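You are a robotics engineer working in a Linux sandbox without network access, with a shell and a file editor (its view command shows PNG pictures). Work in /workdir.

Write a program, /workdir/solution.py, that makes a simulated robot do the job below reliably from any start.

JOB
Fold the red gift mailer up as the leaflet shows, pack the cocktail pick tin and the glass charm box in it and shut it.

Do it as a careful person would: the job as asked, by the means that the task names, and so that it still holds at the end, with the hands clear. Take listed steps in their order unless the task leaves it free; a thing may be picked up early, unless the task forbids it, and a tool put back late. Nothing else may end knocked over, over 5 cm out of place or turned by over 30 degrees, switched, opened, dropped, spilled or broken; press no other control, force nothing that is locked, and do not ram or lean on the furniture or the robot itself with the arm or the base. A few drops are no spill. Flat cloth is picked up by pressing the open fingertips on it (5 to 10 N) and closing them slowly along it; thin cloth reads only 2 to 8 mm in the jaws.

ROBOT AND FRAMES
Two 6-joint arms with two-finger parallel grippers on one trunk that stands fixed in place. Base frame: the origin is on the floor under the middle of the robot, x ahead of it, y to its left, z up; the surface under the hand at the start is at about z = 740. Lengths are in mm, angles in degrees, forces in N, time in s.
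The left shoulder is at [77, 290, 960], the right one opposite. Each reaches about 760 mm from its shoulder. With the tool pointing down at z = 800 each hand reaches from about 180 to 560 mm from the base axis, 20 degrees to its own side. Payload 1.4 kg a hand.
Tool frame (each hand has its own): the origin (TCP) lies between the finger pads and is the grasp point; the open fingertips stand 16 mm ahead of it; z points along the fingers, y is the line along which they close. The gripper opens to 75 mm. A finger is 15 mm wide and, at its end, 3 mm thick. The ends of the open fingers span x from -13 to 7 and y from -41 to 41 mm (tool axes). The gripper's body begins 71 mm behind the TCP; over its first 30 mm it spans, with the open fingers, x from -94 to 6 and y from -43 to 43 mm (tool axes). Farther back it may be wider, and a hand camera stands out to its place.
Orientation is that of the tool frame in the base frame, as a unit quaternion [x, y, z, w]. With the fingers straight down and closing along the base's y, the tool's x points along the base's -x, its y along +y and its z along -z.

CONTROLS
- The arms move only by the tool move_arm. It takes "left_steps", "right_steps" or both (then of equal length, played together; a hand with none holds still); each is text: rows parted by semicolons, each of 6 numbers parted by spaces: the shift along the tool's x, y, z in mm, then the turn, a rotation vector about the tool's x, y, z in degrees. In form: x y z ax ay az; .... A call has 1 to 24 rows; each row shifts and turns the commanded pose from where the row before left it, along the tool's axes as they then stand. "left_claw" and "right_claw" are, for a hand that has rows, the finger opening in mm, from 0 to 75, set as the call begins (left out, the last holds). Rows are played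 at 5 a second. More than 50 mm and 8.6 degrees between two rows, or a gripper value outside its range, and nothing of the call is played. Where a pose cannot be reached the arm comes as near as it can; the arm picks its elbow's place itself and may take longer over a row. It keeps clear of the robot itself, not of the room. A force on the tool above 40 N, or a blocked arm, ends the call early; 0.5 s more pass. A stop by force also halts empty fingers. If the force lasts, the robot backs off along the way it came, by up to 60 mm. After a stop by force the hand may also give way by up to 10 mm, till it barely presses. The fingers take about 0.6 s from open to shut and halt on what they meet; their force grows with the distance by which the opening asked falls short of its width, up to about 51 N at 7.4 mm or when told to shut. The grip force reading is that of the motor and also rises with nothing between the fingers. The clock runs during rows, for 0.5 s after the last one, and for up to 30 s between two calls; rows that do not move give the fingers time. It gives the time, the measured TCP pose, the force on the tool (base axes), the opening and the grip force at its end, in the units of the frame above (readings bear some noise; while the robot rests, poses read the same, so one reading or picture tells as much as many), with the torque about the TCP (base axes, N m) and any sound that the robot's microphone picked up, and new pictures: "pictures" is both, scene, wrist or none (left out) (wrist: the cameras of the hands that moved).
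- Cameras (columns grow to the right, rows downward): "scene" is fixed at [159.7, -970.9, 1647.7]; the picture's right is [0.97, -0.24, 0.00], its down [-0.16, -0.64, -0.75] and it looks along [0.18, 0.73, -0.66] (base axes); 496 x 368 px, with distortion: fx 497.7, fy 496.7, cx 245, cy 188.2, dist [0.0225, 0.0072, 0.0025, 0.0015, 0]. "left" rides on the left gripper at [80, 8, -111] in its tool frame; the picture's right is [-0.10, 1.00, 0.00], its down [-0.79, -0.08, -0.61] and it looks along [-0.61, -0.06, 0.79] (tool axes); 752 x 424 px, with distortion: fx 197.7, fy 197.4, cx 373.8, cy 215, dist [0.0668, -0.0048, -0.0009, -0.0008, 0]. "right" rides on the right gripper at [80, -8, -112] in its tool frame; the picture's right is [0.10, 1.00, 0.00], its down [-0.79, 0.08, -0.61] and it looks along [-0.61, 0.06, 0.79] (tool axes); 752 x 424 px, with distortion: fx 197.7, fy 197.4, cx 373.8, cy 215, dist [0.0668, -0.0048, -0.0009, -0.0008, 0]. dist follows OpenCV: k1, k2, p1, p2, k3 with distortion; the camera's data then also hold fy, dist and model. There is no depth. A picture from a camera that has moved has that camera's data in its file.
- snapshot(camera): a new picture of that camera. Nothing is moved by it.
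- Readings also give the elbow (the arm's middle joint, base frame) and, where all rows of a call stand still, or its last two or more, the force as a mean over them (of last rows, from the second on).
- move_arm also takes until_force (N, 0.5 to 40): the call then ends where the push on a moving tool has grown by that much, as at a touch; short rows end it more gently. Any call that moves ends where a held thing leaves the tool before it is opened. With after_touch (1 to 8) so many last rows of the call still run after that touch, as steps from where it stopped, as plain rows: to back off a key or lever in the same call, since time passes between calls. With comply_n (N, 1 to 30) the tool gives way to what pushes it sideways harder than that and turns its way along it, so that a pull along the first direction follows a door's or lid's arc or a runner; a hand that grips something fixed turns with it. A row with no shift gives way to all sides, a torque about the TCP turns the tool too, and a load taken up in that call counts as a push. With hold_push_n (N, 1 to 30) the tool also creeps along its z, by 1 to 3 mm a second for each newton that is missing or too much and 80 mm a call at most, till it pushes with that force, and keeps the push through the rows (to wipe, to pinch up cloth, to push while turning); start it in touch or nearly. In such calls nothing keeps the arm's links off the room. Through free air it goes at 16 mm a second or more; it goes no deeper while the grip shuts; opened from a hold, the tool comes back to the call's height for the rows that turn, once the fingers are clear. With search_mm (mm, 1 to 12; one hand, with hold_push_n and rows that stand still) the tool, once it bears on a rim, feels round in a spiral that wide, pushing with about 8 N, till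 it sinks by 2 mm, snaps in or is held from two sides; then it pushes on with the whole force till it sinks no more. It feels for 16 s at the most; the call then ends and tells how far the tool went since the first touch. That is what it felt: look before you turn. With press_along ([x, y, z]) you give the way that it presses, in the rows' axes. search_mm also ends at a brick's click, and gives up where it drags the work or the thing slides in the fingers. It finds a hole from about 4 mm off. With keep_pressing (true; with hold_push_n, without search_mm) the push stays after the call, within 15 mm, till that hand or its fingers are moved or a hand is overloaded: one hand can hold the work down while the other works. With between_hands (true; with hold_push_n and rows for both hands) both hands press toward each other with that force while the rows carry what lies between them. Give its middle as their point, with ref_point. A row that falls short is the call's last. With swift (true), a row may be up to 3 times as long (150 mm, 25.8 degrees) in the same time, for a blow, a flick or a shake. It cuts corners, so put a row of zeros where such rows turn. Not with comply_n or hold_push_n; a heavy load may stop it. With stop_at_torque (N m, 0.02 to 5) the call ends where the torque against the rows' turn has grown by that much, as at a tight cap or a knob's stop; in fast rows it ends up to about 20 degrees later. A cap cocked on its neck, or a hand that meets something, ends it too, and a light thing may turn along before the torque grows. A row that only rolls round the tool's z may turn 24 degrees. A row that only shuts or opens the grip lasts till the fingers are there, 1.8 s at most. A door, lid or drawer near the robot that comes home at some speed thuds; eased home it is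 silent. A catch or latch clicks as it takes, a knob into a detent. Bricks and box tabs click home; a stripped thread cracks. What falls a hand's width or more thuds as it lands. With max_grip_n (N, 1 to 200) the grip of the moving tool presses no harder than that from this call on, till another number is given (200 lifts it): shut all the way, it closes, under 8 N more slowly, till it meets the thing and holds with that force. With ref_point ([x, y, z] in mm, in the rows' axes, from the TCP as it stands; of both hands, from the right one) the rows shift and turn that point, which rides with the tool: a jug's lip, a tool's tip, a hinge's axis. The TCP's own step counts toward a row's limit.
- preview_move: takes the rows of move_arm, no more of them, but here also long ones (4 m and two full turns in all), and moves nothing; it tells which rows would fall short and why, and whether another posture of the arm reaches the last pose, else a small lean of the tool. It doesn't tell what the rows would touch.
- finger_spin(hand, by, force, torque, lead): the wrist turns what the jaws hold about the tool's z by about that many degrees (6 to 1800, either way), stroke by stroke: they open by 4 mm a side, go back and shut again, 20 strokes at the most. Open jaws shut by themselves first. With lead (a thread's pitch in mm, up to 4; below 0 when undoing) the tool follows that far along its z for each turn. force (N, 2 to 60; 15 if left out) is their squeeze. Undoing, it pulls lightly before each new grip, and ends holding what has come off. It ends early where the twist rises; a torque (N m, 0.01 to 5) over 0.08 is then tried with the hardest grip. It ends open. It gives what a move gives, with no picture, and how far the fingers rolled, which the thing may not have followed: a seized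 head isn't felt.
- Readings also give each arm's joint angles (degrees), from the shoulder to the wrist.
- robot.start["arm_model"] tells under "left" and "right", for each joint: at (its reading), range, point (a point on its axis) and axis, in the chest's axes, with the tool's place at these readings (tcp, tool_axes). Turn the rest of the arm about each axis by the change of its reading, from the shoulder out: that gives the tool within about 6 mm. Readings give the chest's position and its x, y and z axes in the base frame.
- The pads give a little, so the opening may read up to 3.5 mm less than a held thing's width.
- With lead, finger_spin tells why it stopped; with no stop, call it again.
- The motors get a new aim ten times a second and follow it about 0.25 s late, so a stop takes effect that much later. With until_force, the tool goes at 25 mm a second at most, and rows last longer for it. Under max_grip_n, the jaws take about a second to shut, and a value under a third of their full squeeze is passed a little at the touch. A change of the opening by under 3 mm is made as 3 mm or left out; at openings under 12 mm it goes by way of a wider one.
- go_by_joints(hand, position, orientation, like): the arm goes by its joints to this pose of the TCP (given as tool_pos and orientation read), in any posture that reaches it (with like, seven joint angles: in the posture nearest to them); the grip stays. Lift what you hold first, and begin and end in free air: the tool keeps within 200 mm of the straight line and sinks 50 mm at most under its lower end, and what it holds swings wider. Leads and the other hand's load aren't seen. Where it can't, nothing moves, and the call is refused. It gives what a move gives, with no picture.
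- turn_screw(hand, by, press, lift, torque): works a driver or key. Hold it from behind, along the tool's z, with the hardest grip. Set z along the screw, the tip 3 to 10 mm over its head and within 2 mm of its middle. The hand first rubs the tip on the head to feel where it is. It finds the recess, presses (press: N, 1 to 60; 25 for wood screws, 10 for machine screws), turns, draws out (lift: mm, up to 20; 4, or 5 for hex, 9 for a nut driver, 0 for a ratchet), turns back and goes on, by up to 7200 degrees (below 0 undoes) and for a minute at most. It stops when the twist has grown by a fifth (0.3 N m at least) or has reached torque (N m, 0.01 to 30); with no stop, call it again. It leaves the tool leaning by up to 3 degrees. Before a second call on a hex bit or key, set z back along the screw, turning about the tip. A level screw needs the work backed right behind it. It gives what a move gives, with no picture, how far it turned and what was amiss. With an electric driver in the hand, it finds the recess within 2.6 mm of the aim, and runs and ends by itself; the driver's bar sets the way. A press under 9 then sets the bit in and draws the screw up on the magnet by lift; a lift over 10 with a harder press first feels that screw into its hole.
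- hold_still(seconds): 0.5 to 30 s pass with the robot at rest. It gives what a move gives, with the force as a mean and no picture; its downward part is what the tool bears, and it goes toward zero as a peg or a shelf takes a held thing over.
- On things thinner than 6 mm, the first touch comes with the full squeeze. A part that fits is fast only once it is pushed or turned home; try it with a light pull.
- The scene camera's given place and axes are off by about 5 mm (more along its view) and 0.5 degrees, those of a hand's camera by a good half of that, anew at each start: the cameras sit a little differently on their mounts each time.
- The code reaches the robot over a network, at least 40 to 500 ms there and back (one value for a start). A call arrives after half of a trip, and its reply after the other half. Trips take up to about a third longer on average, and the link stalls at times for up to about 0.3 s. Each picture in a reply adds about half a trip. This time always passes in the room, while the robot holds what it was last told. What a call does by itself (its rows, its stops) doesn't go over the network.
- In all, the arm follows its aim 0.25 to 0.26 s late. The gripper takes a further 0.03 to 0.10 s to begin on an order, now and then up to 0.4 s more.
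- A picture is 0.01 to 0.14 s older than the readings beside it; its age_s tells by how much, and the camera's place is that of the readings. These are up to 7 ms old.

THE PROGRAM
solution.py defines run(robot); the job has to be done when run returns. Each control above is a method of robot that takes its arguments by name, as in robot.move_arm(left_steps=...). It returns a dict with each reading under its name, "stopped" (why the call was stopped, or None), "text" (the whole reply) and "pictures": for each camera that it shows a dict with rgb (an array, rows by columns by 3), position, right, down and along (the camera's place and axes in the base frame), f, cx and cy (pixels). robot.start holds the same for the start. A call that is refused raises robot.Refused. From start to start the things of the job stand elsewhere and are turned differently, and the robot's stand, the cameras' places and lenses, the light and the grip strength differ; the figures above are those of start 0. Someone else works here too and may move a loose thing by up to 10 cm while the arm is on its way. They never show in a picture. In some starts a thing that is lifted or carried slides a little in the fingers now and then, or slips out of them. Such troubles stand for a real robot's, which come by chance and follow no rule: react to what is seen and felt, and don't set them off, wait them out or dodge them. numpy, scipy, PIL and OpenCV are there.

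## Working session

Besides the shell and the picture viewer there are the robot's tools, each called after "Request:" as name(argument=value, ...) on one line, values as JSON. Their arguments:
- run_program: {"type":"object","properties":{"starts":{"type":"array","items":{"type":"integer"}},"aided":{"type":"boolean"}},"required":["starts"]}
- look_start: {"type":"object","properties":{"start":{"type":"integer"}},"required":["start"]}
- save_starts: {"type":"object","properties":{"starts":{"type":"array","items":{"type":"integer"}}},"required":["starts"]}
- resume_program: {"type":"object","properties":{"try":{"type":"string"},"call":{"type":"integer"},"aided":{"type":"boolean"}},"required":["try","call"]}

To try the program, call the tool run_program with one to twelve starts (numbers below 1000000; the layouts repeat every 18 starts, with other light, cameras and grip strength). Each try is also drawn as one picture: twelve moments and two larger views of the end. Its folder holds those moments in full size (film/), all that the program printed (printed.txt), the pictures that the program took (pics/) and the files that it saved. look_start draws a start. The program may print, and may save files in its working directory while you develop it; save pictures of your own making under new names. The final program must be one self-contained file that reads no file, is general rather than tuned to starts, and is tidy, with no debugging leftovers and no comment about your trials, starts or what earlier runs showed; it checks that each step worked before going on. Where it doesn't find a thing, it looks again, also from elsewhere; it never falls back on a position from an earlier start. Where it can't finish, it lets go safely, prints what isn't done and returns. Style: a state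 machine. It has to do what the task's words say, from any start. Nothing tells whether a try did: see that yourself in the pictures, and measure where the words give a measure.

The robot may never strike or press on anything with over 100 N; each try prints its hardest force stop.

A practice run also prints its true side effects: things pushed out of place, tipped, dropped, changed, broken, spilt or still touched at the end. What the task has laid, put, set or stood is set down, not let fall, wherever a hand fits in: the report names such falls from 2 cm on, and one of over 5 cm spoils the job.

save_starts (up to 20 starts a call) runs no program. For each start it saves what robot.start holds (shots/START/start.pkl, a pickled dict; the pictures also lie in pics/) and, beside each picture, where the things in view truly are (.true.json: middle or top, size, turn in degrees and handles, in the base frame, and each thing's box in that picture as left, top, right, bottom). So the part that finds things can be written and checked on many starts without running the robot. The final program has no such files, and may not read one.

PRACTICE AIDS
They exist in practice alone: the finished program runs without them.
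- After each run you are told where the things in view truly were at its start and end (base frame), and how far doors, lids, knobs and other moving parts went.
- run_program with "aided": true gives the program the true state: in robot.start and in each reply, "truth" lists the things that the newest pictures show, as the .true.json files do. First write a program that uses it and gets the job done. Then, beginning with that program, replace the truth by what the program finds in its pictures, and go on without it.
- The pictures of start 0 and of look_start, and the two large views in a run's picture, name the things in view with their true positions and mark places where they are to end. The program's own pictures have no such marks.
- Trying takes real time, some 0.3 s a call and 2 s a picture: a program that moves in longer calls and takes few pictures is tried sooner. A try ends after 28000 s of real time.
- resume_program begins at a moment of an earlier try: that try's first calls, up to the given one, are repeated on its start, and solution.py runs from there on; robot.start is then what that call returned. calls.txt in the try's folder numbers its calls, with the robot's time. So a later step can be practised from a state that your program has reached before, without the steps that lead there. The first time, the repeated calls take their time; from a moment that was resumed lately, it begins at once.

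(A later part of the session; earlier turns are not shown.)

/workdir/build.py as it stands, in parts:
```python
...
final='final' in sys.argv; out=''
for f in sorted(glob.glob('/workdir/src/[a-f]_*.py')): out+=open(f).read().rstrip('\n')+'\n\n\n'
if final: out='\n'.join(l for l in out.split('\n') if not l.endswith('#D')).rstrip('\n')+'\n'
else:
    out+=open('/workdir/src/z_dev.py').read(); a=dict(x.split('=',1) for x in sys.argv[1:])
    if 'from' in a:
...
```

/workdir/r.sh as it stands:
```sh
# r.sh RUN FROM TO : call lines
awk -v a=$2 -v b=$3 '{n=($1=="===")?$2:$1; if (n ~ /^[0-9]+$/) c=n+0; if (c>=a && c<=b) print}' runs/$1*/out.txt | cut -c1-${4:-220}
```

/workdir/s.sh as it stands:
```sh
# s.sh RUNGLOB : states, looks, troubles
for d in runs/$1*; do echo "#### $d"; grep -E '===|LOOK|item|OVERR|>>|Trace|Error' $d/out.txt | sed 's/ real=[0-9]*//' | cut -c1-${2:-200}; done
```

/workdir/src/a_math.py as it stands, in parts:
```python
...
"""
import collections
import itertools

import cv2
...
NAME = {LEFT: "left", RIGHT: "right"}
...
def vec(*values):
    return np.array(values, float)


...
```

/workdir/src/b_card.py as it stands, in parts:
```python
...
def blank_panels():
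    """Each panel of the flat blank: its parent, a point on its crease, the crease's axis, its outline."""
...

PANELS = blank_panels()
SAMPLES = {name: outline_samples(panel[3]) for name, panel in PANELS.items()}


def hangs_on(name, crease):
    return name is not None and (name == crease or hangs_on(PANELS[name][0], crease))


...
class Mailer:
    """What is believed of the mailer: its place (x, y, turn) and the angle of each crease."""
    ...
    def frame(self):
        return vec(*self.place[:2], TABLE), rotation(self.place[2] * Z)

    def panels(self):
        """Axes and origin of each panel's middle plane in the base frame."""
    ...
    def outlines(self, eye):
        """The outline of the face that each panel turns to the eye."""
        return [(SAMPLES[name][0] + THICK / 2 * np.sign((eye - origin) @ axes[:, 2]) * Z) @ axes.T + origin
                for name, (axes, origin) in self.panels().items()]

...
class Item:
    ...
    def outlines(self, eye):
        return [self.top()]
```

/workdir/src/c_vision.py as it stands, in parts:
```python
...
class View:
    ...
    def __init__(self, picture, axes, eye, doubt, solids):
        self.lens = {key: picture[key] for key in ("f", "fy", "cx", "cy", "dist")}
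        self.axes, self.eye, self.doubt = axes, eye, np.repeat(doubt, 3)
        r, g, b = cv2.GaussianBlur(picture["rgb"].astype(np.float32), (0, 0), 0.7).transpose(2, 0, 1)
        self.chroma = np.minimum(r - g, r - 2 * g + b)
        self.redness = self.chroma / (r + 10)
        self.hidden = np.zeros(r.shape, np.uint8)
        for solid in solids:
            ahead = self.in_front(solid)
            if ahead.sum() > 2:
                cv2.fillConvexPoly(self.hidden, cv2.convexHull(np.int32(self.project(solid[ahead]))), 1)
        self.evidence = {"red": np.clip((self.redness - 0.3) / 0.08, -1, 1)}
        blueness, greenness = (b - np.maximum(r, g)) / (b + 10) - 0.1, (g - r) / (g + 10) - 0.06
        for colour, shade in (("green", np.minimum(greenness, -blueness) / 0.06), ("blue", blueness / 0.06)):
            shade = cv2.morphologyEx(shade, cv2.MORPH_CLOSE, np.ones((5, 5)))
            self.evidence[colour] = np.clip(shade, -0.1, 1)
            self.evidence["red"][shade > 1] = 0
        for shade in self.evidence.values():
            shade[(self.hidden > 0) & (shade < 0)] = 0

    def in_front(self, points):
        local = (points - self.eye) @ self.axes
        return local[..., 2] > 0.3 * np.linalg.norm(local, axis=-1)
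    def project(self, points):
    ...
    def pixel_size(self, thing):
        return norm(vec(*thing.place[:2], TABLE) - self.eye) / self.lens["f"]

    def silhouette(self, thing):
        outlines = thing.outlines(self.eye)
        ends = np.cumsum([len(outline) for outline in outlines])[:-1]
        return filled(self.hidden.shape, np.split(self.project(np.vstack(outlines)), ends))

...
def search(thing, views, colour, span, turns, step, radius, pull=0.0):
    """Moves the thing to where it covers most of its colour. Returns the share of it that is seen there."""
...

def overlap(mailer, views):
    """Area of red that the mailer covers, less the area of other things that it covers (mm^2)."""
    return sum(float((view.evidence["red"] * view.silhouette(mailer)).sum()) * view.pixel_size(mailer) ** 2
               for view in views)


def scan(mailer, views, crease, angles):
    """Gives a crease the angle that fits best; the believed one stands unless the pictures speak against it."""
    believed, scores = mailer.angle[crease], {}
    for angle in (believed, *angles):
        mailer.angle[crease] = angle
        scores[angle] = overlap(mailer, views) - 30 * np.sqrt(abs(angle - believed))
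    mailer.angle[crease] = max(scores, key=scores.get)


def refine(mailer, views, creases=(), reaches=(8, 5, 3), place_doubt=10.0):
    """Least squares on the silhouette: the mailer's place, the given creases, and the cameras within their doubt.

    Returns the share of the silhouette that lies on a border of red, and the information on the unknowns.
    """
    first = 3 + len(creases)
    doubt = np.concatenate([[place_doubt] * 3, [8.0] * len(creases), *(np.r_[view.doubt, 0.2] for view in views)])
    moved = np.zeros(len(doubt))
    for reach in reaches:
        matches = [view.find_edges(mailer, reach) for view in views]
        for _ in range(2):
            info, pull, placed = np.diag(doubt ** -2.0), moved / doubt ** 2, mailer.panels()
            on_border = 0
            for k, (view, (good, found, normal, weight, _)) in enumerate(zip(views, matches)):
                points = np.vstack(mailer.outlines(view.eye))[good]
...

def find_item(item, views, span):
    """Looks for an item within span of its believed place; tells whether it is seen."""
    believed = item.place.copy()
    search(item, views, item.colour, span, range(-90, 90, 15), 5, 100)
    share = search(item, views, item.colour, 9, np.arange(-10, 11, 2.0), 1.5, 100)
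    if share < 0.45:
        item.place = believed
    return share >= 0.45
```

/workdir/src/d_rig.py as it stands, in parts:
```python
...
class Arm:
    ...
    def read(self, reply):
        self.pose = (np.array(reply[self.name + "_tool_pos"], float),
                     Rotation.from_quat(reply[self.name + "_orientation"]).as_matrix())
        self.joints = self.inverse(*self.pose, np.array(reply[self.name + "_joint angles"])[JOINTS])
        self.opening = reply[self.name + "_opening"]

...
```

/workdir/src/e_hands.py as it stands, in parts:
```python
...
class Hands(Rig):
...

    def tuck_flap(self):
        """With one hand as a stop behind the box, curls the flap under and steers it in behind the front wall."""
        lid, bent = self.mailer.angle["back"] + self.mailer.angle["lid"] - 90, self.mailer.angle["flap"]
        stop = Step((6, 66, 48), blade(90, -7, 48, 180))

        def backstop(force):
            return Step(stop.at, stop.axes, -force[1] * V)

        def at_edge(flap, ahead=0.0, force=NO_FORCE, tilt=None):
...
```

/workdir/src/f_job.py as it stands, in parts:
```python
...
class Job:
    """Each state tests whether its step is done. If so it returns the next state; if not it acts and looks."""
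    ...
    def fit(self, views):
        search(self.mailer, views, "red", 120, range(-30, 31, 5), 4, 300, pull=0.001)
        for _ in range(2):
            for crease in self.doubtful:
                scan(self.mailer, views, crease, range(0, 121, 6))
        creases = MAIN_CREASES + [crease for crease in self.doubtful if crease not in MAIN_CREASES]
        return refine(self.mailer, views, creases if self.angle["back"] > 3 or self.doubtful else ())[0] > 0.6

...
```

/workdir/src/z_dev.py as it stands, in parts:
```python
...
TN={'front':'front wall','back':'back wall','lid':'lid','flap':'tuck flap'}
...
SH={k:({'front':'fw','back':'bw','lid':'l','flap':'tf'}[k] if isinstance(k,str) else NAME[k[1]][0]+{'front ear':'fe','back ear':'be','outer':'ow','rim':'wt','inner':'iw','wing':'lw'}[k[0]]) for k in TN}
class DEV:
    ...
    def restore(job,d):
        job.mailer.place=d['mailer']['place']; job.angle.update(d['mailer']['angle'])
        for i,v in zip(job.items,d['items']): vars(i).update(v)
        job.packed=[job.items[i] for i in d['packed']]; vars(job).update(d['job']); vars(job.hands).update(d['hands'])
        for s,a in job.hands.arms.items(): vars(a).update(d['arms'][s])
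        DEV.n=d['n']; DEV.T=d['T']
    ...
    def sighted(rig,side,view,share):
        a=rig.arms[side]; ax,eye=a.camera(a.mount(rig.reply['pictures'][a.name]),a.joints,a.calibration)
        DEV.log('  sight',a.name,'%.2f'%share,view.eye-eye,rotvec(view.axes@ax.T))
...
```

```bash
cd /workdir; grep -E '===|LOOK|item|OVERR|Trace|Error|>>' runs/083_start13/out.txt | sed 's/ real=[0-9]*//; s/ lfe=.*//' | cut -c1-150 | tail -48
```

```text
  LOOK True err [-4.8  6.6  1.8]  
=== 252 fold_ears t=528 [385.2   2.6 -90.2] fw=85 bw=67 lbe=93 rfe=86 rbe=90
  LOOK True err [-5.5  6.   1.5]  
=== 268 fold_ears t=566 [385.5   2.  -90.5] fw=85 bw=67
=== 268 lift_outer_walls t=566 [385.5   2.  -90.5] fw=85 bw=67
  LOOK True err [-5.5  6.9  1.9]  
=== 285 lift_outer_walls t=600 [390.5   8.9 -89.1] fw=85 bw=69
  LOOK True err [-5.3  5.9  1.9]  
=== 303 lift_outer_walls t=636 [397.7   0.9 -90.1] fw=85 bw=70
=== 303 lock_side_walls t=636 [397.7   0.9 -90.1] fw=85 bw=70
  LOOK True err [-8.   4.9  2.3]  
335 claw:638<seat_inner_wall:1169 R(86 7 30)e(-1 3 6)o34 M(4 9 y-1) >> ["right hand out of reach, approached as far as the arm can: row 1 (row 1: the 
  LOOK True err [-7.1  6.9  1.3] rwt=99/78 riw=88/101 
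=== 340 lock_side_walls t=704 [398.9   3.9 -89.7] fw=91 bw=84
344 press_rim:1177 R(89 -12 65)e(2 -4 -1)o0 rwt=81 riw=98 M(7 7 y-1) >> ['heard: click, click']
  LOOK True err [-6.9  6.8  1.3]  
=== 347 lock_side_walls t=716 [399.1   3.8 -89.7] fw=90 bw=88
  LOOK True err [-7.4  6.3  1. ]  
  LOOK True err [-6.   7.   0.9] l=3/-1 lbe=95/90 lwt=88/79 liw=108/101 
=== 384 lock_side_walls t=783 [405.    2.  -90.1] fw=89 bw=88
388 press_rim:1177 L(-88 -12 66)e(-1 -4 0)o0 lwt=81 M(7 6 y-1) >> ['heard: click, click']
  LOOK True err [-6.3  7.1  0.9] l=4/-1 lbe=95/90 lwt=90/81 liw=106/99 
=== 391 lock_side_walls t=795 [404.7   2.1 -90.1] fw=89 bw=89
=== 391 pack t=795 [404.7   2.1 -90.1] fw=89 bw=89
  item cocktail pick tin [393. 347.  90.] err [-18.   6.] 1
  LOOK True err [-6.1  7.1  0.9] l=3/-1 
=== 406 pack t=825 [404.9   2.1 -90.1] fw=89 bw=89
=== 406 pack t=825 [404.9   2.1 -90.1] fw=89 bw=89
  item glass charm box [ 399.5 -348.5   91. ] err [1.5 3.5] 1
  LOOK True err [-6.3  7.1  0.9] l=4/-1 lbe=95/90 
=== 421 pack t=853 [404.7   2.1 -90.1] fw=89 bw=89
=== 421 pack t=853 [404.7   2.1 -90.1] fw=89 bw=89
=== 421 tuck_wings t=853 [404.7   2.1 -90.1] fw=89 bw=89
  LOOK True err [-6.1  7.1  1.4]  
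=== 429 tuck_wings t=874 [405.9   2.1 -90.6] fw=89 bw=90 tf=14
  LOOK True err [-6.6  7.   1.9] rlw=83/88 
=== 444 tuck_wings t=918 [410.4   2.  -91.1] fw=89 bw=91 l=48 tf=20
=== 444 shut_lid t=918 [410.4   2.  -91.1] fw=89 bw=91 l=48 tf=20
  LOOK True err [-5.1  7.5  1.2] rlw=83/89 
=== 468 shut_lid t=961 [421.9   4.5 -84.8] fw=91 bw=91 l=68 tf=41
  LOOK True err [-5.1  7.5  1.2] rlw=83/89 
=== 491 shut_lid t=1001 [415.9   1.5 -83.8] fw=91 bw=91 l=70 tf=42
  LOOK True err [-5.6  6.8  1.5] rlw=83/89 
=== 514 shut_lid t=1041 [404.4  -1.2 -82.5] fw=91 bw=91 l=70 tf=42
  LOOK True err [-5.7  6.5  2. ] rlw=83/89 
=== 537 shut_lid t=1082 [389.3  -4.5 -81. ] fw=91 bw=91 l=70 tf=44
  LOOK True err [-6.3  6.2  1.2] rlw=83/89 
=== 559 shut_lid t=1121 [368.7  -9.8 -79.8] fw=91 bw=91 l=70 tf=44
```

View /workdir/runs/083_start13/film.png

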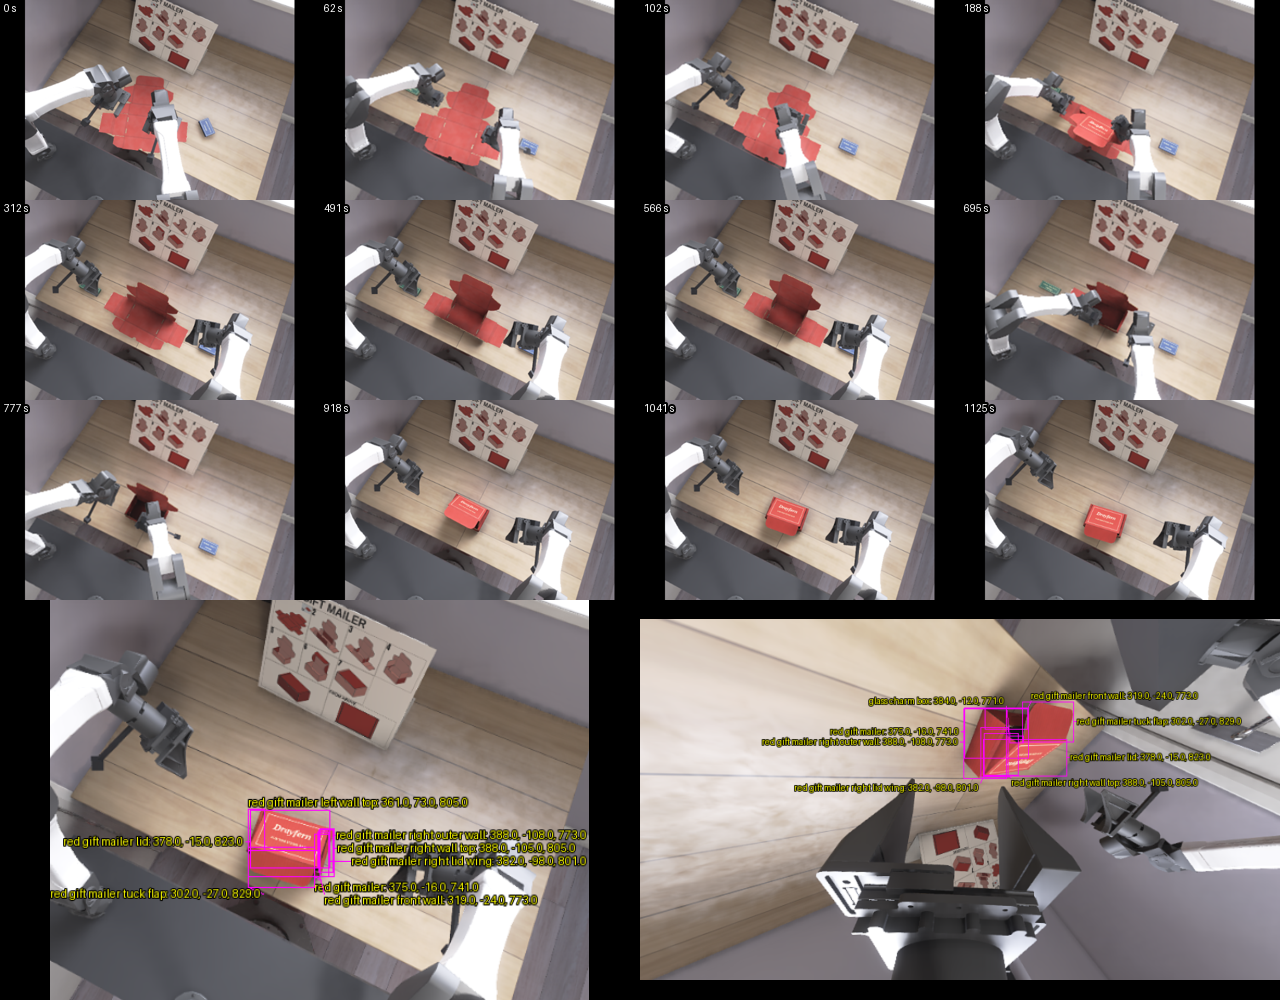

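```bash
cd /workdir; sh r.sh 083_start13 444 468 150 | sed 's/tuck_flap//'; echo; grep -n "shut_lid" runs/083_start10/out.txt | cut -c1-60; sh r.sh 083_start10 453 480 150| sed 's/tuck_flap//'
```

```text
444 stand_by:783 L(-245 -36 150)e(-1 3 0)o75 R(248 -30 149)e(1 3 -1)o75 M(7 11 y-2)
  LOOK True err [-6.6  7.   1.9] rlw=83/88 
=== 444 tuck_wings t=918 real=1141 [410.4   2.  -91.1] fw=89 bw=91 l=48 tf=20 lfe=90 lbe=90 low=90 lwt=81 liw=99 llw=88 rfe=90 rbe=90 row=90 rwt=81 ri
=== 444 shut_lid t=918 real=1141 [410.4   2.  -91.1] fw=89 bw=91 l=48 tf=20 lfe=90 lbe=90 low=90 lwt=81 liw=99 llw=88 rfe=90 rbe=90 row=90 rwt=81 riw=
445 :1323 L(10 74 51)e(4 0 3)o0 R(-10 -97 140)e(-2 2 3)o0 M(7 7 y-2)
446 :1325 L(8 64 41)e(2 -2 -7)o0 R(-9 -86 141)e(-1 -1 4)o0 M(7 8 y-2)
447 :1329 L(9 62 46)e(3 -4 -2)o0 R(-8 -90 130)e(0 -2 3)o0 tf=32 M(7 8 y-1)
448 :1329 L(9 62 47)e(3 -4 -1)o0 R(-7 -90 113)e(1 -2 0)o0 tf=48 M(7 8 y-1)
449 :1329 L(9 62 47)e(3 -4 -1)o0 R(-5 -80 100)e(3 3 -1)o0 l=45 tf=67 M(8 9 y0)
450 :1329 L(8 63 47)e(2 -3 -1)o0 R(-5 -70 87)e(3 4 0)o0 tf=83 M(8 9 y0)
451 :1329 L(7 63 48)e(1 -3 0)o0 R(-6 -58 76)e(2 3 1)o0 tf=97 M(6 10 y0)
452 :1331 L(8 66 48)e(2 0 0)o0 R(-9 -102 119)e(-1 2 5)o0 tf=48 M(6 10 y0)
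453 :1334 R(6 -94 179)e(1 1 4)o0 M(6 10 y0)
454 :1335 R(5 -27 164)e(1 3 4)o46 M(6 10 y0)
455 :1341 L(9 63 49)e(3 -3 1)o0 R(6 -24 150)e(2 6 5)o46 tf=56 M(7 10 y0)
456 :1341 L(10 63 49)e(4 -3 1)o0 R(6 -21 141)e(2 5 5)o46 tf=76 M(7 10 y0)
457 :1341 L(10 63 49)e(4 -3 1)o0 R(6 -23 126)e(2 -1 0)o46 l=51 tf=91 M(7 10 y0)
458 :1341 L(9 63 49)e(3 -3 1)o0 R(5 -24 110)e(1 -6 -3)o47 l=58 tf=100 M(6 11 y1)
459 :1341 L(7 66 49)e(1 0 1)o0 R(6 -26 98)e(2 -5 -7)o46 l=65 tf=95 M(6 15 y3)
460 :1341 L(7 67 49)e(1 1 1)o0 R(7 -27 92)e(3 -4 -4)o46 l=68 M(6 16 y3)
461 :1341 L(5 69 49)e(-1 3 1)o0 R(7 -27 88)e(3 1 0)o46 tf=92 M(5 18 y4)
462 :1344 L(7 68 49)e(1 2 1)o0 R(11 -43 79)e(4 -3 -2)o75 tf=69 M(5 17 y5)
463 :1346 L(-169 65 135)e(1 5 0)o0 M(5 17 y5)
464 push_lid_home:1353 R(7 -51 64)e(3 3 2)o75 l=86 tf=49 M(5 17 y5)
465 push_lid_home:1357 R(9 -49 64)e(2 2 0)o75 tf=46 M(5 17 y5)
466 push_lid_home:1357 R(10 -48 63)e(0 1 -1)o75 tf=38 M(5 17 y5)
467 lift:676<push_lid_home:1358 R(9 -43 140)e(-1 5 7)o75 l=68 tf=41 M(5 17 y5)
468 stand_by:783 L(-244 -42 150)e(-1 3 0)o75 R(250 -31 149)e(4 5 -1)o75 M(5 17 y5)
  LOOK True err [-5.1  7.5  1.2] rlw=83/89 
=== 468 shut_lid t=961 real=1192 [421.9   4.5 -84.8] fw=91 bw=91 l=68 tf=41 lfe=90 lbe=90 low=90 lwt=81 liw=99 llw=89 rfe=90 rbe=90 row=90 rwt=81 riw=

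543:=== 454 shut_lid t=925 real=1116 [403.    7.2 -89. ] fw=
569:=== 478 shut_lid t=967 real=1166 [408.1   6.7 -85.3] fw=
453 tuck_wings:1305 R(170 -65 177)e(0 5 2)o0 l=50 M(-2 2 y2)
454 stand_by:783 L(-242 -29 154)e(0 1 4)o75 R(251 -27 148)e(3 3 -2)o75 M(-2 2 y2)
  LOOK True err [ 1.  -2.8 -1. ]  
=== 454 tuck_wings t=925 real=1116 [403.    7.2 -89. ] fw=89 bw=91 l=50 tf=21 lfe=90 lbe=90 low=90 lwt=83 liw=96 llw=88 rfe=90 rbe=90 row=90 rwt=80 ri
=== 454 shut_lid t=925 real=1116 [403.    7.2 -89. ] fw=89 bw=91 l=50 tf=21 lfe=90 lbe=90 low=90 lwt=83 liw=96 llw=88 rfe=90 rbe=90 row=90 rwt=80 riw=
455 :1323 L(7 69 47)e(1 -5 -1)o0 R(-11 -100 136)e(-3 2 3)o0 M(-3 -1 y1)
456 :1325 L(8 63 45)e(2 -3 -3)o0 R(-9 -90 135)e(-1 -2 2)o0 M(-3 2 y1)
457 :1329 L(8 64 47)e(2 -2 -1)o0 R(-8 -92 126)e(0 -2 3)o0 tf=31 M(-3 2 y2)
458 :1329 L(8 63 47)e(2 -3 -1)o0 R(-6 -91 108)e(2 -3 -3)o0 tf=48 M(-3 3 y2)
459 :1329 L(7 63 47)e(1 -3 -1)o0 R(-6 -83 98)e(2 1 -1)o0 l=46 tf=65 M(-3 3 y2)
460 :1329 L(7 64 48)e(1 -2 0)o0 R(-5 -71 87)e(3 4 1)o0 tf=81 M(-3 4 y3)
461 :1329 L(7 64 48)e(1 -2 0)o0 R(-6 -57 75)e(2 3 1)o0 l=44 tf=98 M(-3 4 y3)
462 :1331 L(7 64 47)e(1 -2 -1)o0 R(-10 -103 115)e(-2 2 3)o0 tf=49 M(-3 4 y3)
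463 :1334 R(5 -94 179)e(0 1 4)o0 M(-3 4 y3)
464 :1335 R(3 -26 163)e(-1 4 3)o46 M(-3 4 y3)
465 :1341 L(7 64 48)e(1 -2 0)o0 R(5 -24 151)e(1 5 6)o46 tf=62 M(-3 3 y3)
466 :1341 L(7 64 48)e(1 -2 0)o0 R(4 -22 139)e(0 3 3)o46 tf=81 M(-3 3 y3)
467 :1341 L(7 64 48)e(1 -2 0)o0 R(4 -22 127)e(0 -1 1)o46 l=50 tf=94 M(-3 3 y3)
468 :1341 L(7 64 48)e(1 -2 0)o0 R(4 -23 110)e(0 -5 -4)o46 l=58 tf=106 M(-3 3 y3)
469 :1341 L(7 65 48)e(1 -1 0)o0 R(7 -26 97)e(3 -5 -9)o46 l=64 M(-2 5 y4)
470 :1341 L(7 65 48)e(1 -1 0)o0 R(7 -27 93)e(3 -3 -4)o46 M(-2 5 y4)
471 :1341 L(7 65 48)e(1 -1 0)o0 R(7 -28 86)e(3 0 -2)o46 l=70 M(-2 5 y4)
472 :1344 L(7 64 48)e(1 -2 0)o0 R(13 -43 76)e(5 -2 -3)o75 tf=103 M(-2 2 y4)
473 :1346 L(-169 61 137)e(1 1 2)o0 M(-2 2 y4)
474 push_lid_home:1353 R(7 -51 63)e(3 4 1)o75 l=88 tf=91 M(-2 1 y4)
475 push_lid_home:1357 R(10 -50 59)e(3 1 -3)o75 l=91 tf=88 M(-2 1 y4)
476 push_lid_home:1357 R(9 -49 59)e(-1 1 -1)o75 M(-2 1 y4)
477 lift:676<push_lid_home:1358 R(7 -43 132)e(-2 5 3)o75 M(-2 1 y4)
478 stand_by:783 L(-243 -27 153)e(-1 2 3)o75 R(249 -34 148)e(2 3 -2)o75
  LOOK True [408.1   6.7 -85.3] fw=94 bw=92 l=92 tf=88 lfe=85 lbe=88 low=92 lwt=83 liw=96 llw=87 rfe=88 rbe=90 row=91 rwt=80 riw=96 rlw=87
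=== 478 shut_lid t=967 real=1166 [408.1   6.7 -85.3] fw=89 bw=91 l=92 tf=88 lfe=90 lbe=90 low=90 lwt=83 liw=96 llw=89 rfe=90 rbe=90 row=90 rwt=80 riw=
```

```bash
cd /workdir; cat > h.py <<'EOF'
"""offline harness for looks"""
import pickle,glob,sys,re,os,numpy as np,cv2
src=''
for f in sorted(glob.glob('/workdir/src/[a-f]_*.py')): src+=open(f).read()+'\n\n'
src+=open('/workdir/src/z_dev.py').read()
exec(compile(src,'sol','exec'))
START=pickle.load(open('/workdir/shots/0/start.pkl','rb'))
class Bot:
    start=START
    class Refused(Exception): pass
def load(path):
    d=pickle.load(open(path,'rb')); job=Job(Bot); DEV.restore(job,d); job.hands.reply=d['reply']; return job,d
def looks(pat):
    o=[]
    for r in sorted(glob.glob('/workdir/runs/'+pat)): o+=sorted(glob.glob(r+'/look_*.pkl'),key=lambda p:int(re.findall(r'\d+',p)[-1]))
    return o
def tag(p): return p.split('/')[-2].replace('start','')+':'+re.findall(r'\d+',p)[-1]
def draw(job,d,views,scale=2,size=(330,260),raw=False):
    out=[]
    for k,v in views.items():
        img=d['reply']['pictures'][NAME.get(k,k)]['rgb'][...,::-1].copy(); s=scale*(2 if k=='scene' else 1)
        c=v.project(job.mailer.frame()[0]+40*Z); M=np.array([[s,0,size[0]*scale/2-s*c[0]],[0,s,size[1]*scale/2-s*c[1]]])
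        img[cv2.morphologyEx(v.hidden,cv2.MORPH_GRADIENT,np.ones((2,2),np.uint8))>0]=(255,0,255)
        im=cv2.warpAffine(img,M,(size[0]*scale,size[1]*scale),flags=cv2.INTER_CUBIC)
        if not raw:
            for o in job.mailer.outlines(v.eye):
                cv2.polylines(im,[np.int32((v.project(o)*s+M[:,2])*16)],True,(255,255,0),1,cv2.LINE_AA,4)
        out.append(im)
    return np.hstack(out)
EOF
python3 - <<'EOF'
from h import *
job,d=load('runs/083_start3/look_246.pkl')
for k,t in d['T'].items():
    if t['n']==d['n']: print(k,{a:b for a,b in t.items() if a in('centre','now','top','tilt')})
print(d['T']['front wall'])
print(len(looks('*')))
views=job.hands.views(); job.fit(list(views.values()))
print({SH[k]:round(v) for k,v in job.angle.items() if k in SH})
cv2.imwrite('v/a.png',np.vstack([draw(job,d,views,raw=True),draw(job,d,views)]))
EOF
```

```text
red gift mailer {'centre': [401.0, 14.0, 742.0], 'tilt': 0}
cocktail pick tin {'centre': [424.0, 456.0, 749.0], 'tilt': 0}
inside {'top': [405.0, 14.0, 743.0]}
glass charm box {'centre': [410.0, -344.0, 750.0], 'tilt': 0}
left front ear {'centre': [368.0, 107.0, 774.0], 'now': 85.8}
right lid wing {'centre': [505.0, -92.0, 849.0], 'now': 1.3}
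left inner wall {'centre': [403.0, 209.0, 743.0], 'now': 0.4}
right back ear {'centre': [446.0, -75.0, 779.0], 'now': 91.7}
right inner wall {'centre': [399.0, -180.0, 742.0], 'now': 0.3}
left wall top {'centre': [403.0, 174.0, 742.0], 'now': -0.1}
left outer wall {'centre': [402.0, 139.0, 742.0], 'now': 0.8}
right wall top {'centre': [399.0, -145.0, 742.0], 'now': -0.3}
right outer wall {'centre': [399.0, -111.0, 742.0], 'now': 0.0}
left back ear {'centre': [448.0, 104.0, 779.0], 'now': 89.0}
right front ear {'centre': [365.0, -77.0, 774.0], 'now': 86.4}
left lid wing {'centre': [507.0, 118.0, 849.0], 'now': 1.2}
{'name': 'red gift mailer front wall', 'centre': [341.0, 15.0, 773.0], 'moves': 'turns', 'axis': [0.01, 1.0, 0.0], 'pivot': [344.0, 15.0, 741.0], 'now': 84.8, 'shut_open': [90.0, 0.0], 'n': 243}
232
{'fw': 101, 'bw': 66, 'l': -2, 'tf': 1, 'lfe': 81, 'lbe': 93, 'low': 0, 'lwt': 0, 'liw': 0, 'llw': 0, 'rfe': 83, 'rbe': 97, 'row': 0, 'rwt': 0, 'riw': 0, 'rlw': 0}
```

View /workdir/v/a.png

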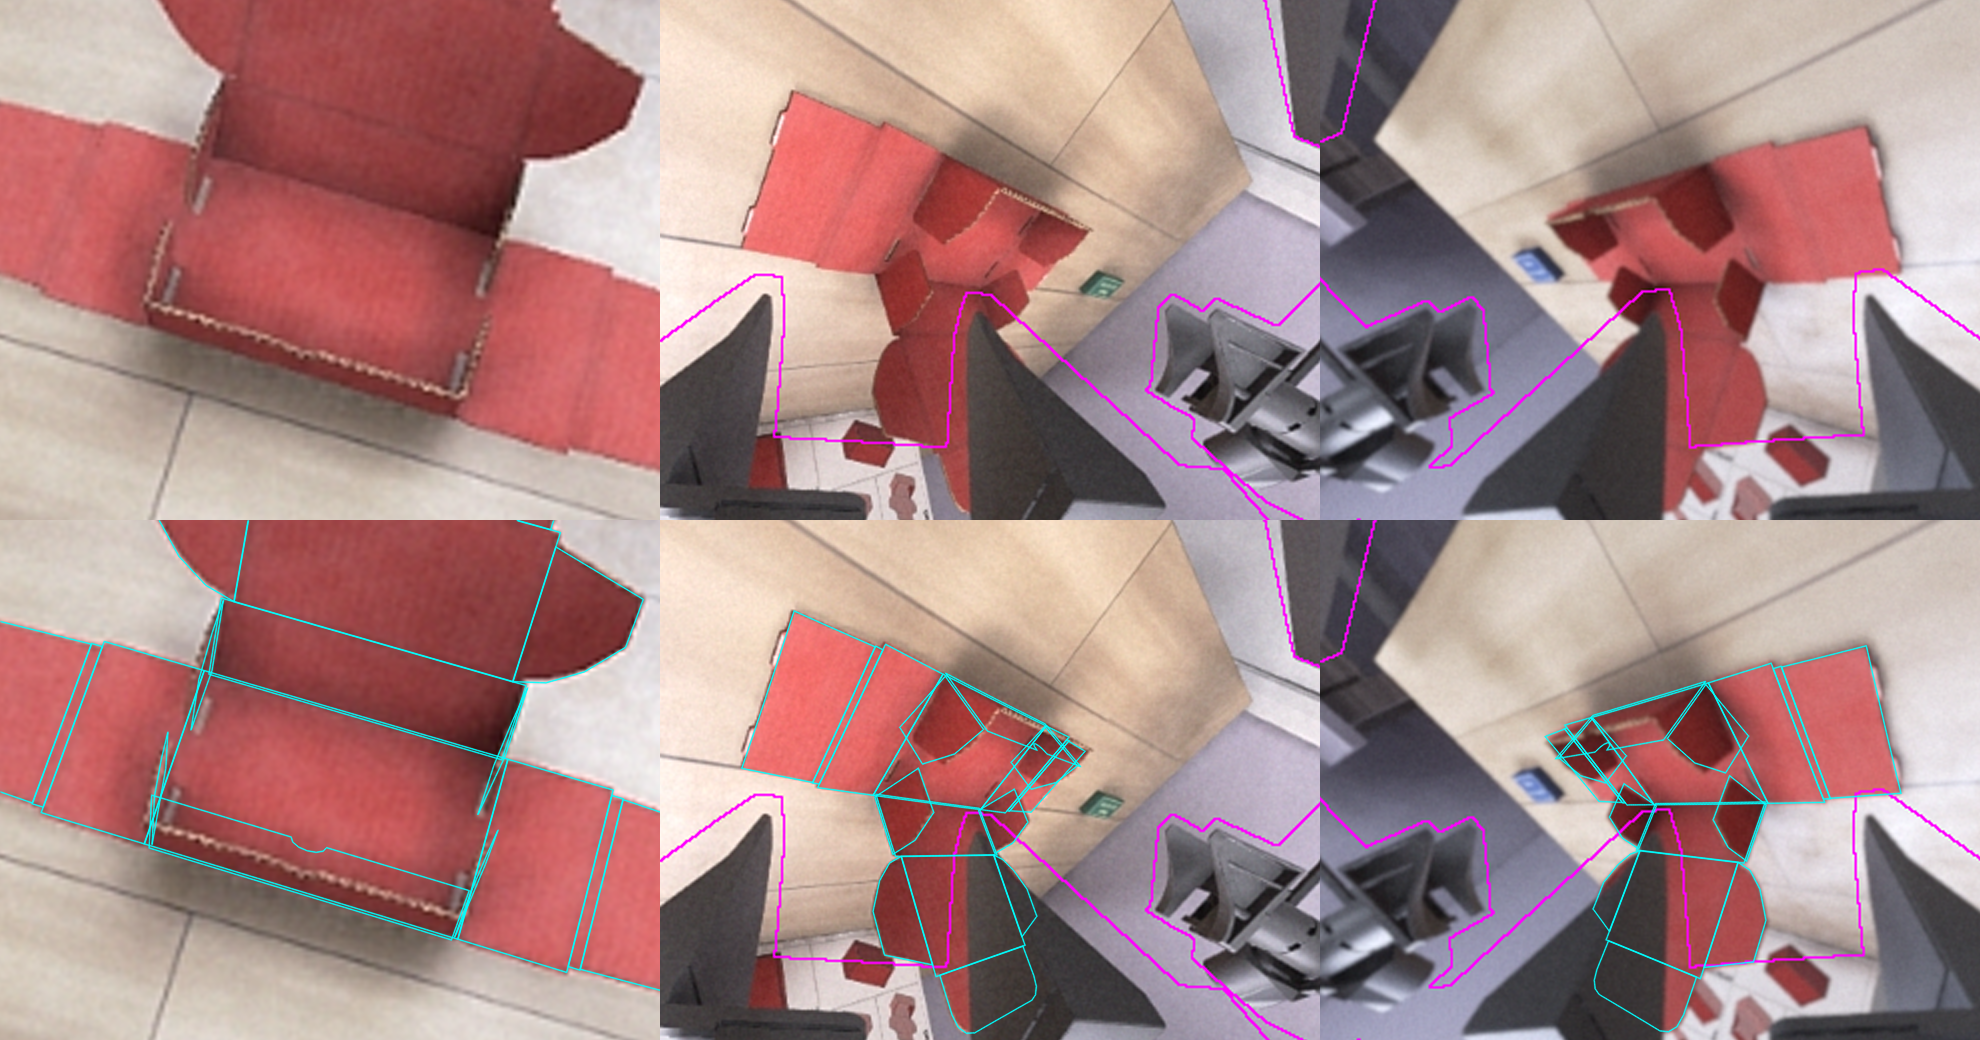

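```bash
cd /workdir; cat >> h.py <<'EOF'
from scipy.optimize import least_squares
def _centres():
    C={}
    for k,(p,_,_,o) in PANELS.items():
        o=np.array(o,float); C[k]=(o.min(0)+o.max(0))/2
    return C
CEN=_centres()
def truth(d):
    """complete truth: place, angles (fresh ones, the others fitted to the centres of fresh parts)"""
    T=d['T']; m=Mailer(); t=T.get('red gift mailer')
    if t is None: return None
    m.place=vec(*t['centre'][:2],t['yaw']); fresh=[k for k,n in TN.items() if n in T and T[n]['n']==d['n']]
    for k,n in TN.items(): m.angle[k]=T[n]['now'] if n in T else 0.0
    m.angle['base']=float(t['tilt']) if t['tilt']>4 else 0.0
    free=[k for k in TN if k not in fresh and any(hangs_on(f,k) for f in fresh)]
    old=vec(*[m.angle[k] for k in free])
    def res(x):
        for k,v in zip(free,x): m.angle[k]=v
        P=m.panels(); return np.concatenate([P[k][0]@vec(*CEN[k],0)+P[k][1]-T[TN[k]]['centre'] for k in fresh]+[0.02*(x-old)])
    if free and not m.angle['base']:
        x=least_squares(res,old).x; x=np.where(abs(x-old)<3,old,x); res(x)
    m.sure=set(fresh+free); m.fresh=t['n']==d['n']
    return m
EOF
python3 - <<'EOF'
from h import *
for p in looks('083_start13')+looks('083_start10')[8:]:
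    d=pickle.load(open(p,'rb')); m=truth(d)
    print(tag(p),d['kind'][0],m.place,' '.join('%s%s=%.0f'%('' if k in m.sure else '?',SH[k],m.angle[k]) for k in TN if abs(m.angle[k])>2.5 and (k in('front','back','lid','flap') or k in d['job']['doubtful'])),[SH[k] for k in d['job']['doubtful']][:1])
EOF
```

```text
083_13:2 l [347. -16. -71.]  []
083_13:16 l [347. -16. -71.]  []
083_13:30 l [347. -16. -71.]  []
083_13:38 l [296. -11. -84.]  []
083_13:46 l [287.  -6. -88.]  []
083_13:58 l [287.  -6. -88.]  []
083_13:87 l [287.  -6. -88.] bw=30 ['bw']
083_13:95 l [344.  -5. -91.] bw=27 []
083_13:119 l [332.  -4. -94.] bw=82 ['bw']
083_13:126 l [353.  -4. -93.] bw=79 []
083_13:145 l [350.  -4. -93.] bw=83 ['bw']
083_13:157 l [389.  -5. -92.] bw=80 []
083_13:159 g [394.  -5. -92.] bw=70 ['fw']
083_13:173 l [389.  -4. -92.] fw=44 bw=69 ['fw']
083_13:198 l [389.  -4. -92.] fw=84 bw=69 ['fw']
083_13:217 l [389.  -4. -92.] fw=84 bw=68 rbe=90 ['rbe']
083_13:236 l [389.  -4. -92.] fw=84 bw=66 lbe=93 ['lbe']
083_13:252 l [390.  -4. -92.] fw=85 bw=67 rfe=86 ['rfe']
083_13:268 l [391.  -4. -92.] fw=85 bw=67 lfe=87 ['lfe']
083_13:285 l [396.   2. -91.] fw=85 bw=69 row=22 ['row']
083_13:303 l [403.  -5. -92.] fw=85 bw=70 low=22 ['low']
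083_13:313 g [405.  -4. -92.] fw=90 bw=84 row=22 ['row']
083_13:340 l [406.  -3. -91.] fw=91 bw=84 row=90 rwt=78 riw=101 ['row']
083_13:347 l [406.  -3. -91.] fw=90 bw=88 row=90 rwt=81 riw=98 ['row']
083_13:357 g [408.  -3. -91.] fw=90 bw=88 low=21 ['low']
083_13:384 l [411.  -5. -91.] ?fw=89 bw=88 low=90 lwt=79 liw=101 ['low']
083_13:391 l [411.  -5. -91.] fw=89 bw=89 low=90 lwt=81 liw=99 ['low']
083_13:406 l [411.  -5. -91.] fw=89 bw=89 []
083_13:421 l [411.  -5. -91.] ?fw=89 bw=89 []
083_13:429 l [412.  -5. -92.] fw=89 bw=90 tf=14 ['tf']
083_13:444 l [417.  -5. -93.] fw=89 bw=91 l=48 tf=20 llw=88 rlw=88 ['l']
083_13:468 l [427.  -3. -86.] fw=91 bw=91 l=68 tf=41 ['l']
083_13:491 l [421.  -6. -85.] fw=91 bw=91 l=70 tf=42 ['l']
083_13:514 l [410.  -8. -84.] fw=91 bw=91 l=70 tf=42 ['l']
083_13:537 l [395. -11. -83.] fw=91 bw=91 l=70 tf=44 ['l']
083_13:559 l [375. -16. -81.] fw=91 bw=91 l=70 tf=44 ['l']
083_10:125 l [342.   2. -89.] bw=27 []
083_10:149 l [341.   2. -89.] bw=87 ['bw']
083_10:162 l [386.   4. -89.] bw=83 []
083_10:164 g [393.   4. -89.] bw=72 ['fw']
083_10:179 l [389.   6. -89.] fw=45 bw=69 ['fw']
083_10:204 l [389.   6. -89.] fw=86 bw=69 ['fw']
083_10:223 l [389.   6. -89.] fw=86 bw=70 rbe=91 ['rbe']
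083_10:242 l [389.   6. -89.] fw=86 bw=72 lbe=88 ['lbe']
083_10:258 l [387.   6. -89.] fw=86 bw=72 rfe=87 ['rfe']
083_10:274 l [387.   6. -89.] fw=86 bw=72 lfe=86 ['lfe']
083_10:292 l [388.  11. -88.] fw=86 bw=73 row=22 ['row']
083_10:311 l [389.   5. -89.] fw=86 bw=73 low=22 ['low']
083_10:322 g [392.   6. -88.] fw=90 bw=87 row=21 ['row']
083_10:350 l [395.  13. -88.] fw=89 bw=85 row=90 rwt=79 riw=101 ['row']
083_10:357 l [395.  13. -88.] fw=89 bw=88 row=90 rwt=80 riw=99 ['row']
083_10:368 g [400.  12. -88.] fw=89 bw=88 low=22 ['low']
083_10:395 l [400.  11. -88.] ?fw=89 bw=88 low=90 lwt=79 liw=100 ['low']
083_10:402 l [400.  11. -88.] fw=89 bw=89 low=90 lwt=83 liw=96 ['low']
083_10:417 l [400.  11. -88.] ?fw=89 bw=89 []
083_10:431 l [400.  11. -88.] fw=89 bw=89 []
083_10:439 l [400.  11. -89.] fw=89 bw=89 tf=15 ['tf']
083_10:454 l [402.  10. -88.] fw=89 bw=91 l=50 tf=21 llw=88 rlw=88 ['l']
083_10:478 l [404.   9. -85.] fw=89 bw=91 l=92 ?tf=88 ['l']
```

```bash
cd /workdir; python3 - <<'EOF'
import re
p='src/c_vision.py'; s=open(p).read()
s=s.replace('''        for shade in self.evidence.values():
            shade[(self.hidden > 0) & (shade < 0)] = 0
''','''        for shade in self.evidence.values():
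            shade[(self.hidden > 0) & (shade < 0)] = 0
        red, disc = self.evidence["red"], cv2.getStructuringElement(cv2.MORPH_ELLIPSE, (3, 3))
        self.clear_red = np.maximum(cv2.erode(red, disc), 0) + np.minimum(cv2.dilate(red, disc), 0)
''')
a=s.index('def overlap('); b=s.index('def refine(')
s=s[:a]+'''def overlap(mailer, views):
    """Area that is clearly red within the mailer's silhouette, less the area that is clearly not (mm^2)."""
    return sum(float(view.clear_red[view.silhouette(mailer) > 0].sum()) * view.pixel_size(mailer) ** 2
               for view in views)


def scan(mailer, views, crease):
    """Gives a crease the angle that fits best, if that fits clearly better than the believed one. Tells if so."""
    believed, scores = mailer.angle[crease], {}
    for angle in (believed, *range(0, 109, 6)):
        mailer.angle[crease] = angle
        scores[angle] = overlap(mailer, views) - 150 * (angle != believed) - 3 * abs(angle - believed)
    mailer.angle[crease] = max(scores, key=scores.get)
    return mailer.angle[crease] != believed


'''+s[b:]
s=s.replace('[8.0] * len(creases)','[3.0] * len(creases)')
s=s.replace('''def find_item(''','''def find_mailer(mailer, pictures, outcomes):
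    """Finds the mailer's place and folds. outcomes are sets of angles that it may have now, the likeliest first.

    Returns the share of its silhouette that lies on a border of red.
    """
    fits = []
    for outcome in outcomes:
        trial, views = copy.deepcopy(mailer), [copy.copy(view) for view in pictures]
        trial.angle.update(outcome)
        search(trial, views, "red", 120, range(-30, 31, 5), 4, 300, pull=0.001)
        creases = [crease for crease in LID if trial.angle["back"] > 3]
        refine(trial, views, creases)
        fits.append((overlap(trial, views) - 100 * bool(fits), trial, views, creases))
    _, trial, views, creases = max(fits, key=lambda fit: fit[0])
    for _ in range(3):
        changed = [crease for crease in PANELS if crease != "base" and scan(trial, views, crease)]
        creases += [crease for crease in (*outcomes[0], *changed) if crease not in creases]
        share = refine(trial, views, list(dict.fromkeys(creases)))[0]
        if not changed:
            break
    mailer.place = trial.place
    mailer.angle.update(trial.angle)
    return share


def find_item(''')
open(p,'w').write(s)
p='src/a_math.py'; s=open(p).read(); s=s.replace('import collections\n','import collections\nimport copy\n'); open(p,'w').write(s)
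p='src/b_card.py'; s=open(p).read(); s=s.replace('PANELS = blank_panels()\n','PANELS = blank_panels()\nLID = ["back", "lid", "flap"]\n'); open(p,'w').write(s)
EOF
cat > t30.py <<'EOF'
from h import *
import time
def outcomes(doubt,ang):
    if not doubt: return [{}]
    k=next(iter(doubt))
    if isinstance(k,tuple) and ('rim',k[1]) in doubt:
        s=k[1]; W=lambda a,b,c,**o:{('outer',s):a,('rim',s):b,('inner',s):c,**o}
        return [W(90,80,99,back=87,front=90),W(50,38,66),W(45,5,5),{}]
    if k=='lid' and doubt[k]==90: return [dict(doubt),dict(lid=69,flap=42),dict(lid=48,flap=48),{}]
    if k=='back' and doubt[k]>60: return [dict(back=85,lid=2),{}]
    if k=='front' and doubt[k]>60: return [dict(front=85),{}]
    if isinstance(k,tuple) and 'ear' in k[0]: return [{k:88},{}]
    return [dict(doubt),{}]
for run in sys.argv[1:]:
    ang=None; gauge=None
    for p in looks(run):
        job,d=load(p); m=truth(d)
        if d['kind']!='look': continue
        if ang is None: ang={k:(0.0 if k in d['job']['doubtful'] else v) for k,v in m.angle.items()}
        job.angle.update(ang); t=time.time(); views=list(job.hands.views().values())
        share=find_mailer(job.mailer,views,outcomes(d['job']['doubtful'],ang)); ang=dict(job.angle)
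        e=job.mailer.place-m.place
        bad=' '.join('%s=%.0f/%s%.0f'%(SH[k],ang[k],'' if k in m.sure else '?',m.angle[k]) for k in TN if abs(ang[k]-m.angle[k])>(2.5 if k=='back' else 4.5) and not(m.angle[k]<0 and abs(ang[k])<3))
        if bad or gauge is None or (abs(e-gauge)>(2,2,1)).any() or share<0.8: print(tag(p),'%.2f'%share,e,bad,'%.1fs'%(time.time()-t),flush=True)
        gauge=e
EOF
(python3 t30.py 083_start13 083_start5 > v/o1.txt &  python3 t30.py 083_start10 083_start3 > v/o2.txt; wait); cat v/o1.txt v/o2.txt | cut -c1-140
```

```text
083_13:2 1.00 [-5.3  3.1  0.7]  1.0s
083_13:198 0.84 [-5.3  5.9  1. ] bw=73/69 1.1s
083_13:217 0.80 [-5.6  5.9  1.1] bw=72/68 1.1s
083_13:236 0.72 [-5.3  5.4  1.3] bw=74/66 l=-9/0 lbe=88/93 1.1s
083_13:252 0.91 [-5.   6.6  1.8] lbe=88/93 rfe=0/86 1.1s
083_13:268 0.90 [-5.6  6.   1.5] lbe=88/93 rfe=0/86 1.1s
083_13:285 0.92 [-5.4  7.1  1.9] fw=110/85 lbe=88/93 rfe=0/86 1.9s
083_13:303 0.94 [-5.5  6.1  1.9] fw=110/85 lbe=88/93 rfe=0/86 1.1s
083_13:340 0.94 [-7.3  7.   1.2] lbe=88/93 row=99/90 2.9s
083_13:347 0.93 [-7.1  6.9  1.2] lbe=88/93 row=98/90 2.8s
083_13:384 0.86 [-6.2  7.3  1. ] fw=94/?89 row=96/90 2.8s
083_13:391 0.88 [-7.   7.1  1. ] l=3/-1 lwt=74/81 row=96/90 2.8s
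083_13:406 0.89 [-6.7  7.1  1. ] lwt=74/81 row=95/90 2.4s
083_13:421 0.88 [-6.9  6.8  0.9] lwt=74/81 row=95/90 2.4s
083_13:429 0.90 [-6.8  7.1  1.5] lwt=74/81 row=95/90 2.6s
083_13:444 0.91 [-5.1  6.6  2. ] lwt=74/81 row=95/90 1.1s
083_13:468 0.97 [-5.   6.7  1.3] lwt=74/81 row=95/90 1.4s
083_13:491 0.95 [-4.9  7.1  1.3] lwt=74/81 row=95/90 1.4s
083_13:514 0.91 [-5.1  6.3  1.5] lwt=74/81 row=95/90 1.4s
083_13:537 0.92 [-5.4  6.   2. ] lwt=74/81 row=95/90 1.3s
083_13:559 0.93 [-5.8  5.6  1.1] lwt=74/81 row=95/90 1.4s
083_5:2 1.00 [-11.4  -0.7   0. ]  0.9s
083_5:172 0.77 [-9.2  0.1  0.5]  2.6s
083_5:191 0.80 [-8.5  0.8 -0.8] bw=71/67 l=-5/-0 1.1s
083_5:218 0.85 [-10.    0.5  -0.4] rfe=88/-1 1.0s
083_5:226 0.87 [-10.6   0.1  -0.4] rfe=89/-1 1.1s
083_5:234 0.85 [-11.    0.4  -0.4] rfe=88/-1 1.1s
083_10:2 1.00 [-0.2  2.  -0.3]  1.0s
083_10:58 1.00 [-0.2 -1.6 -0.7]  0.9s
083_10:350 0.94 [ 2.7 -2.4 -1. ] fw=94/89 row=100/90 3.0s
083_10:357 0.93 [ 2.6 -2.4 -1.1] fw=94/89 row=102/90 2.9s
083_10:395 0.87 [ 1.7 -2.4 -1.3] fw=94/?89 row=102/90 1.5s
083_10:402 0.86 [ 1.5 -2.6 -1.3] lwt=78/83 row=102/90 1.4s
083_10:417 0.85 [ 1.2 -2.2 -1.2] lwt=78/83 row=102/90 0.9s
083_10:431 0.84 [ 1.  -2.3 -1.2] lwt=78/83 row=102/90 0.9s
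083_10:439 0.85 [ 0.5 -2.8 -0.8] tf=10/15 lwt=78/83 row=102/90 1.0s
083_10:454 0.92 [ 1.  -3.4 -1. ] lwt=78/83 row=102/90 1.0s
083_10:478 0.90 [ 5.  -2.5 -0.1] lwt=78/83 row=102/90 1.4s
083_3:2 0.99 [-6.6 -8.8 -0.9]  1.0s
083_3:27 1.00 [-7.8 -6.5 -0.6]  1.0s
083_3:45 1.00 [-4.9 -8.3 -1. ]  1.0s
083_3:177 0.85 [ -6.9 -10.3  -1. ] rlw=7/1 1.8s
083_3:196 0.84 [ -6.4 -10.5  -1. ] rlw=7/1 1.0s
083_3:215 0.87 [ -6.2 -10.2  -1. ] rlw=7/1 1.1s
083_3:231 0.87 [ -6.2 -10.3  -0.8] tf=6/?0 rlw=7/1 1.1s
083_3:246 0.92 [ -6.7 -10.4  -0.9] fw=101/85 tf=5/?0 rlw=7/1 1.9s
083_3:263 0.97 [ -5.9 -10.8  -1.1] fw=101/85 rlw=7/1 1.1s
083_3:271 0.86 [ -6.7 -11.4  -1.5] fw=101/78 rlw=7/1 1.0s
083_3:279 0.88 [ -4.4 -11.9  -0.6] fw=101/75 rlw=7/1 1.1s
083_3:286 0.90 [ -4.7 -11.9  -0.7] fw=101/74 rlw=7/1 1.1s
083_3:293 0.89 [ -4.9 -12.1  -0.9] fw=101/74 1.9s
```

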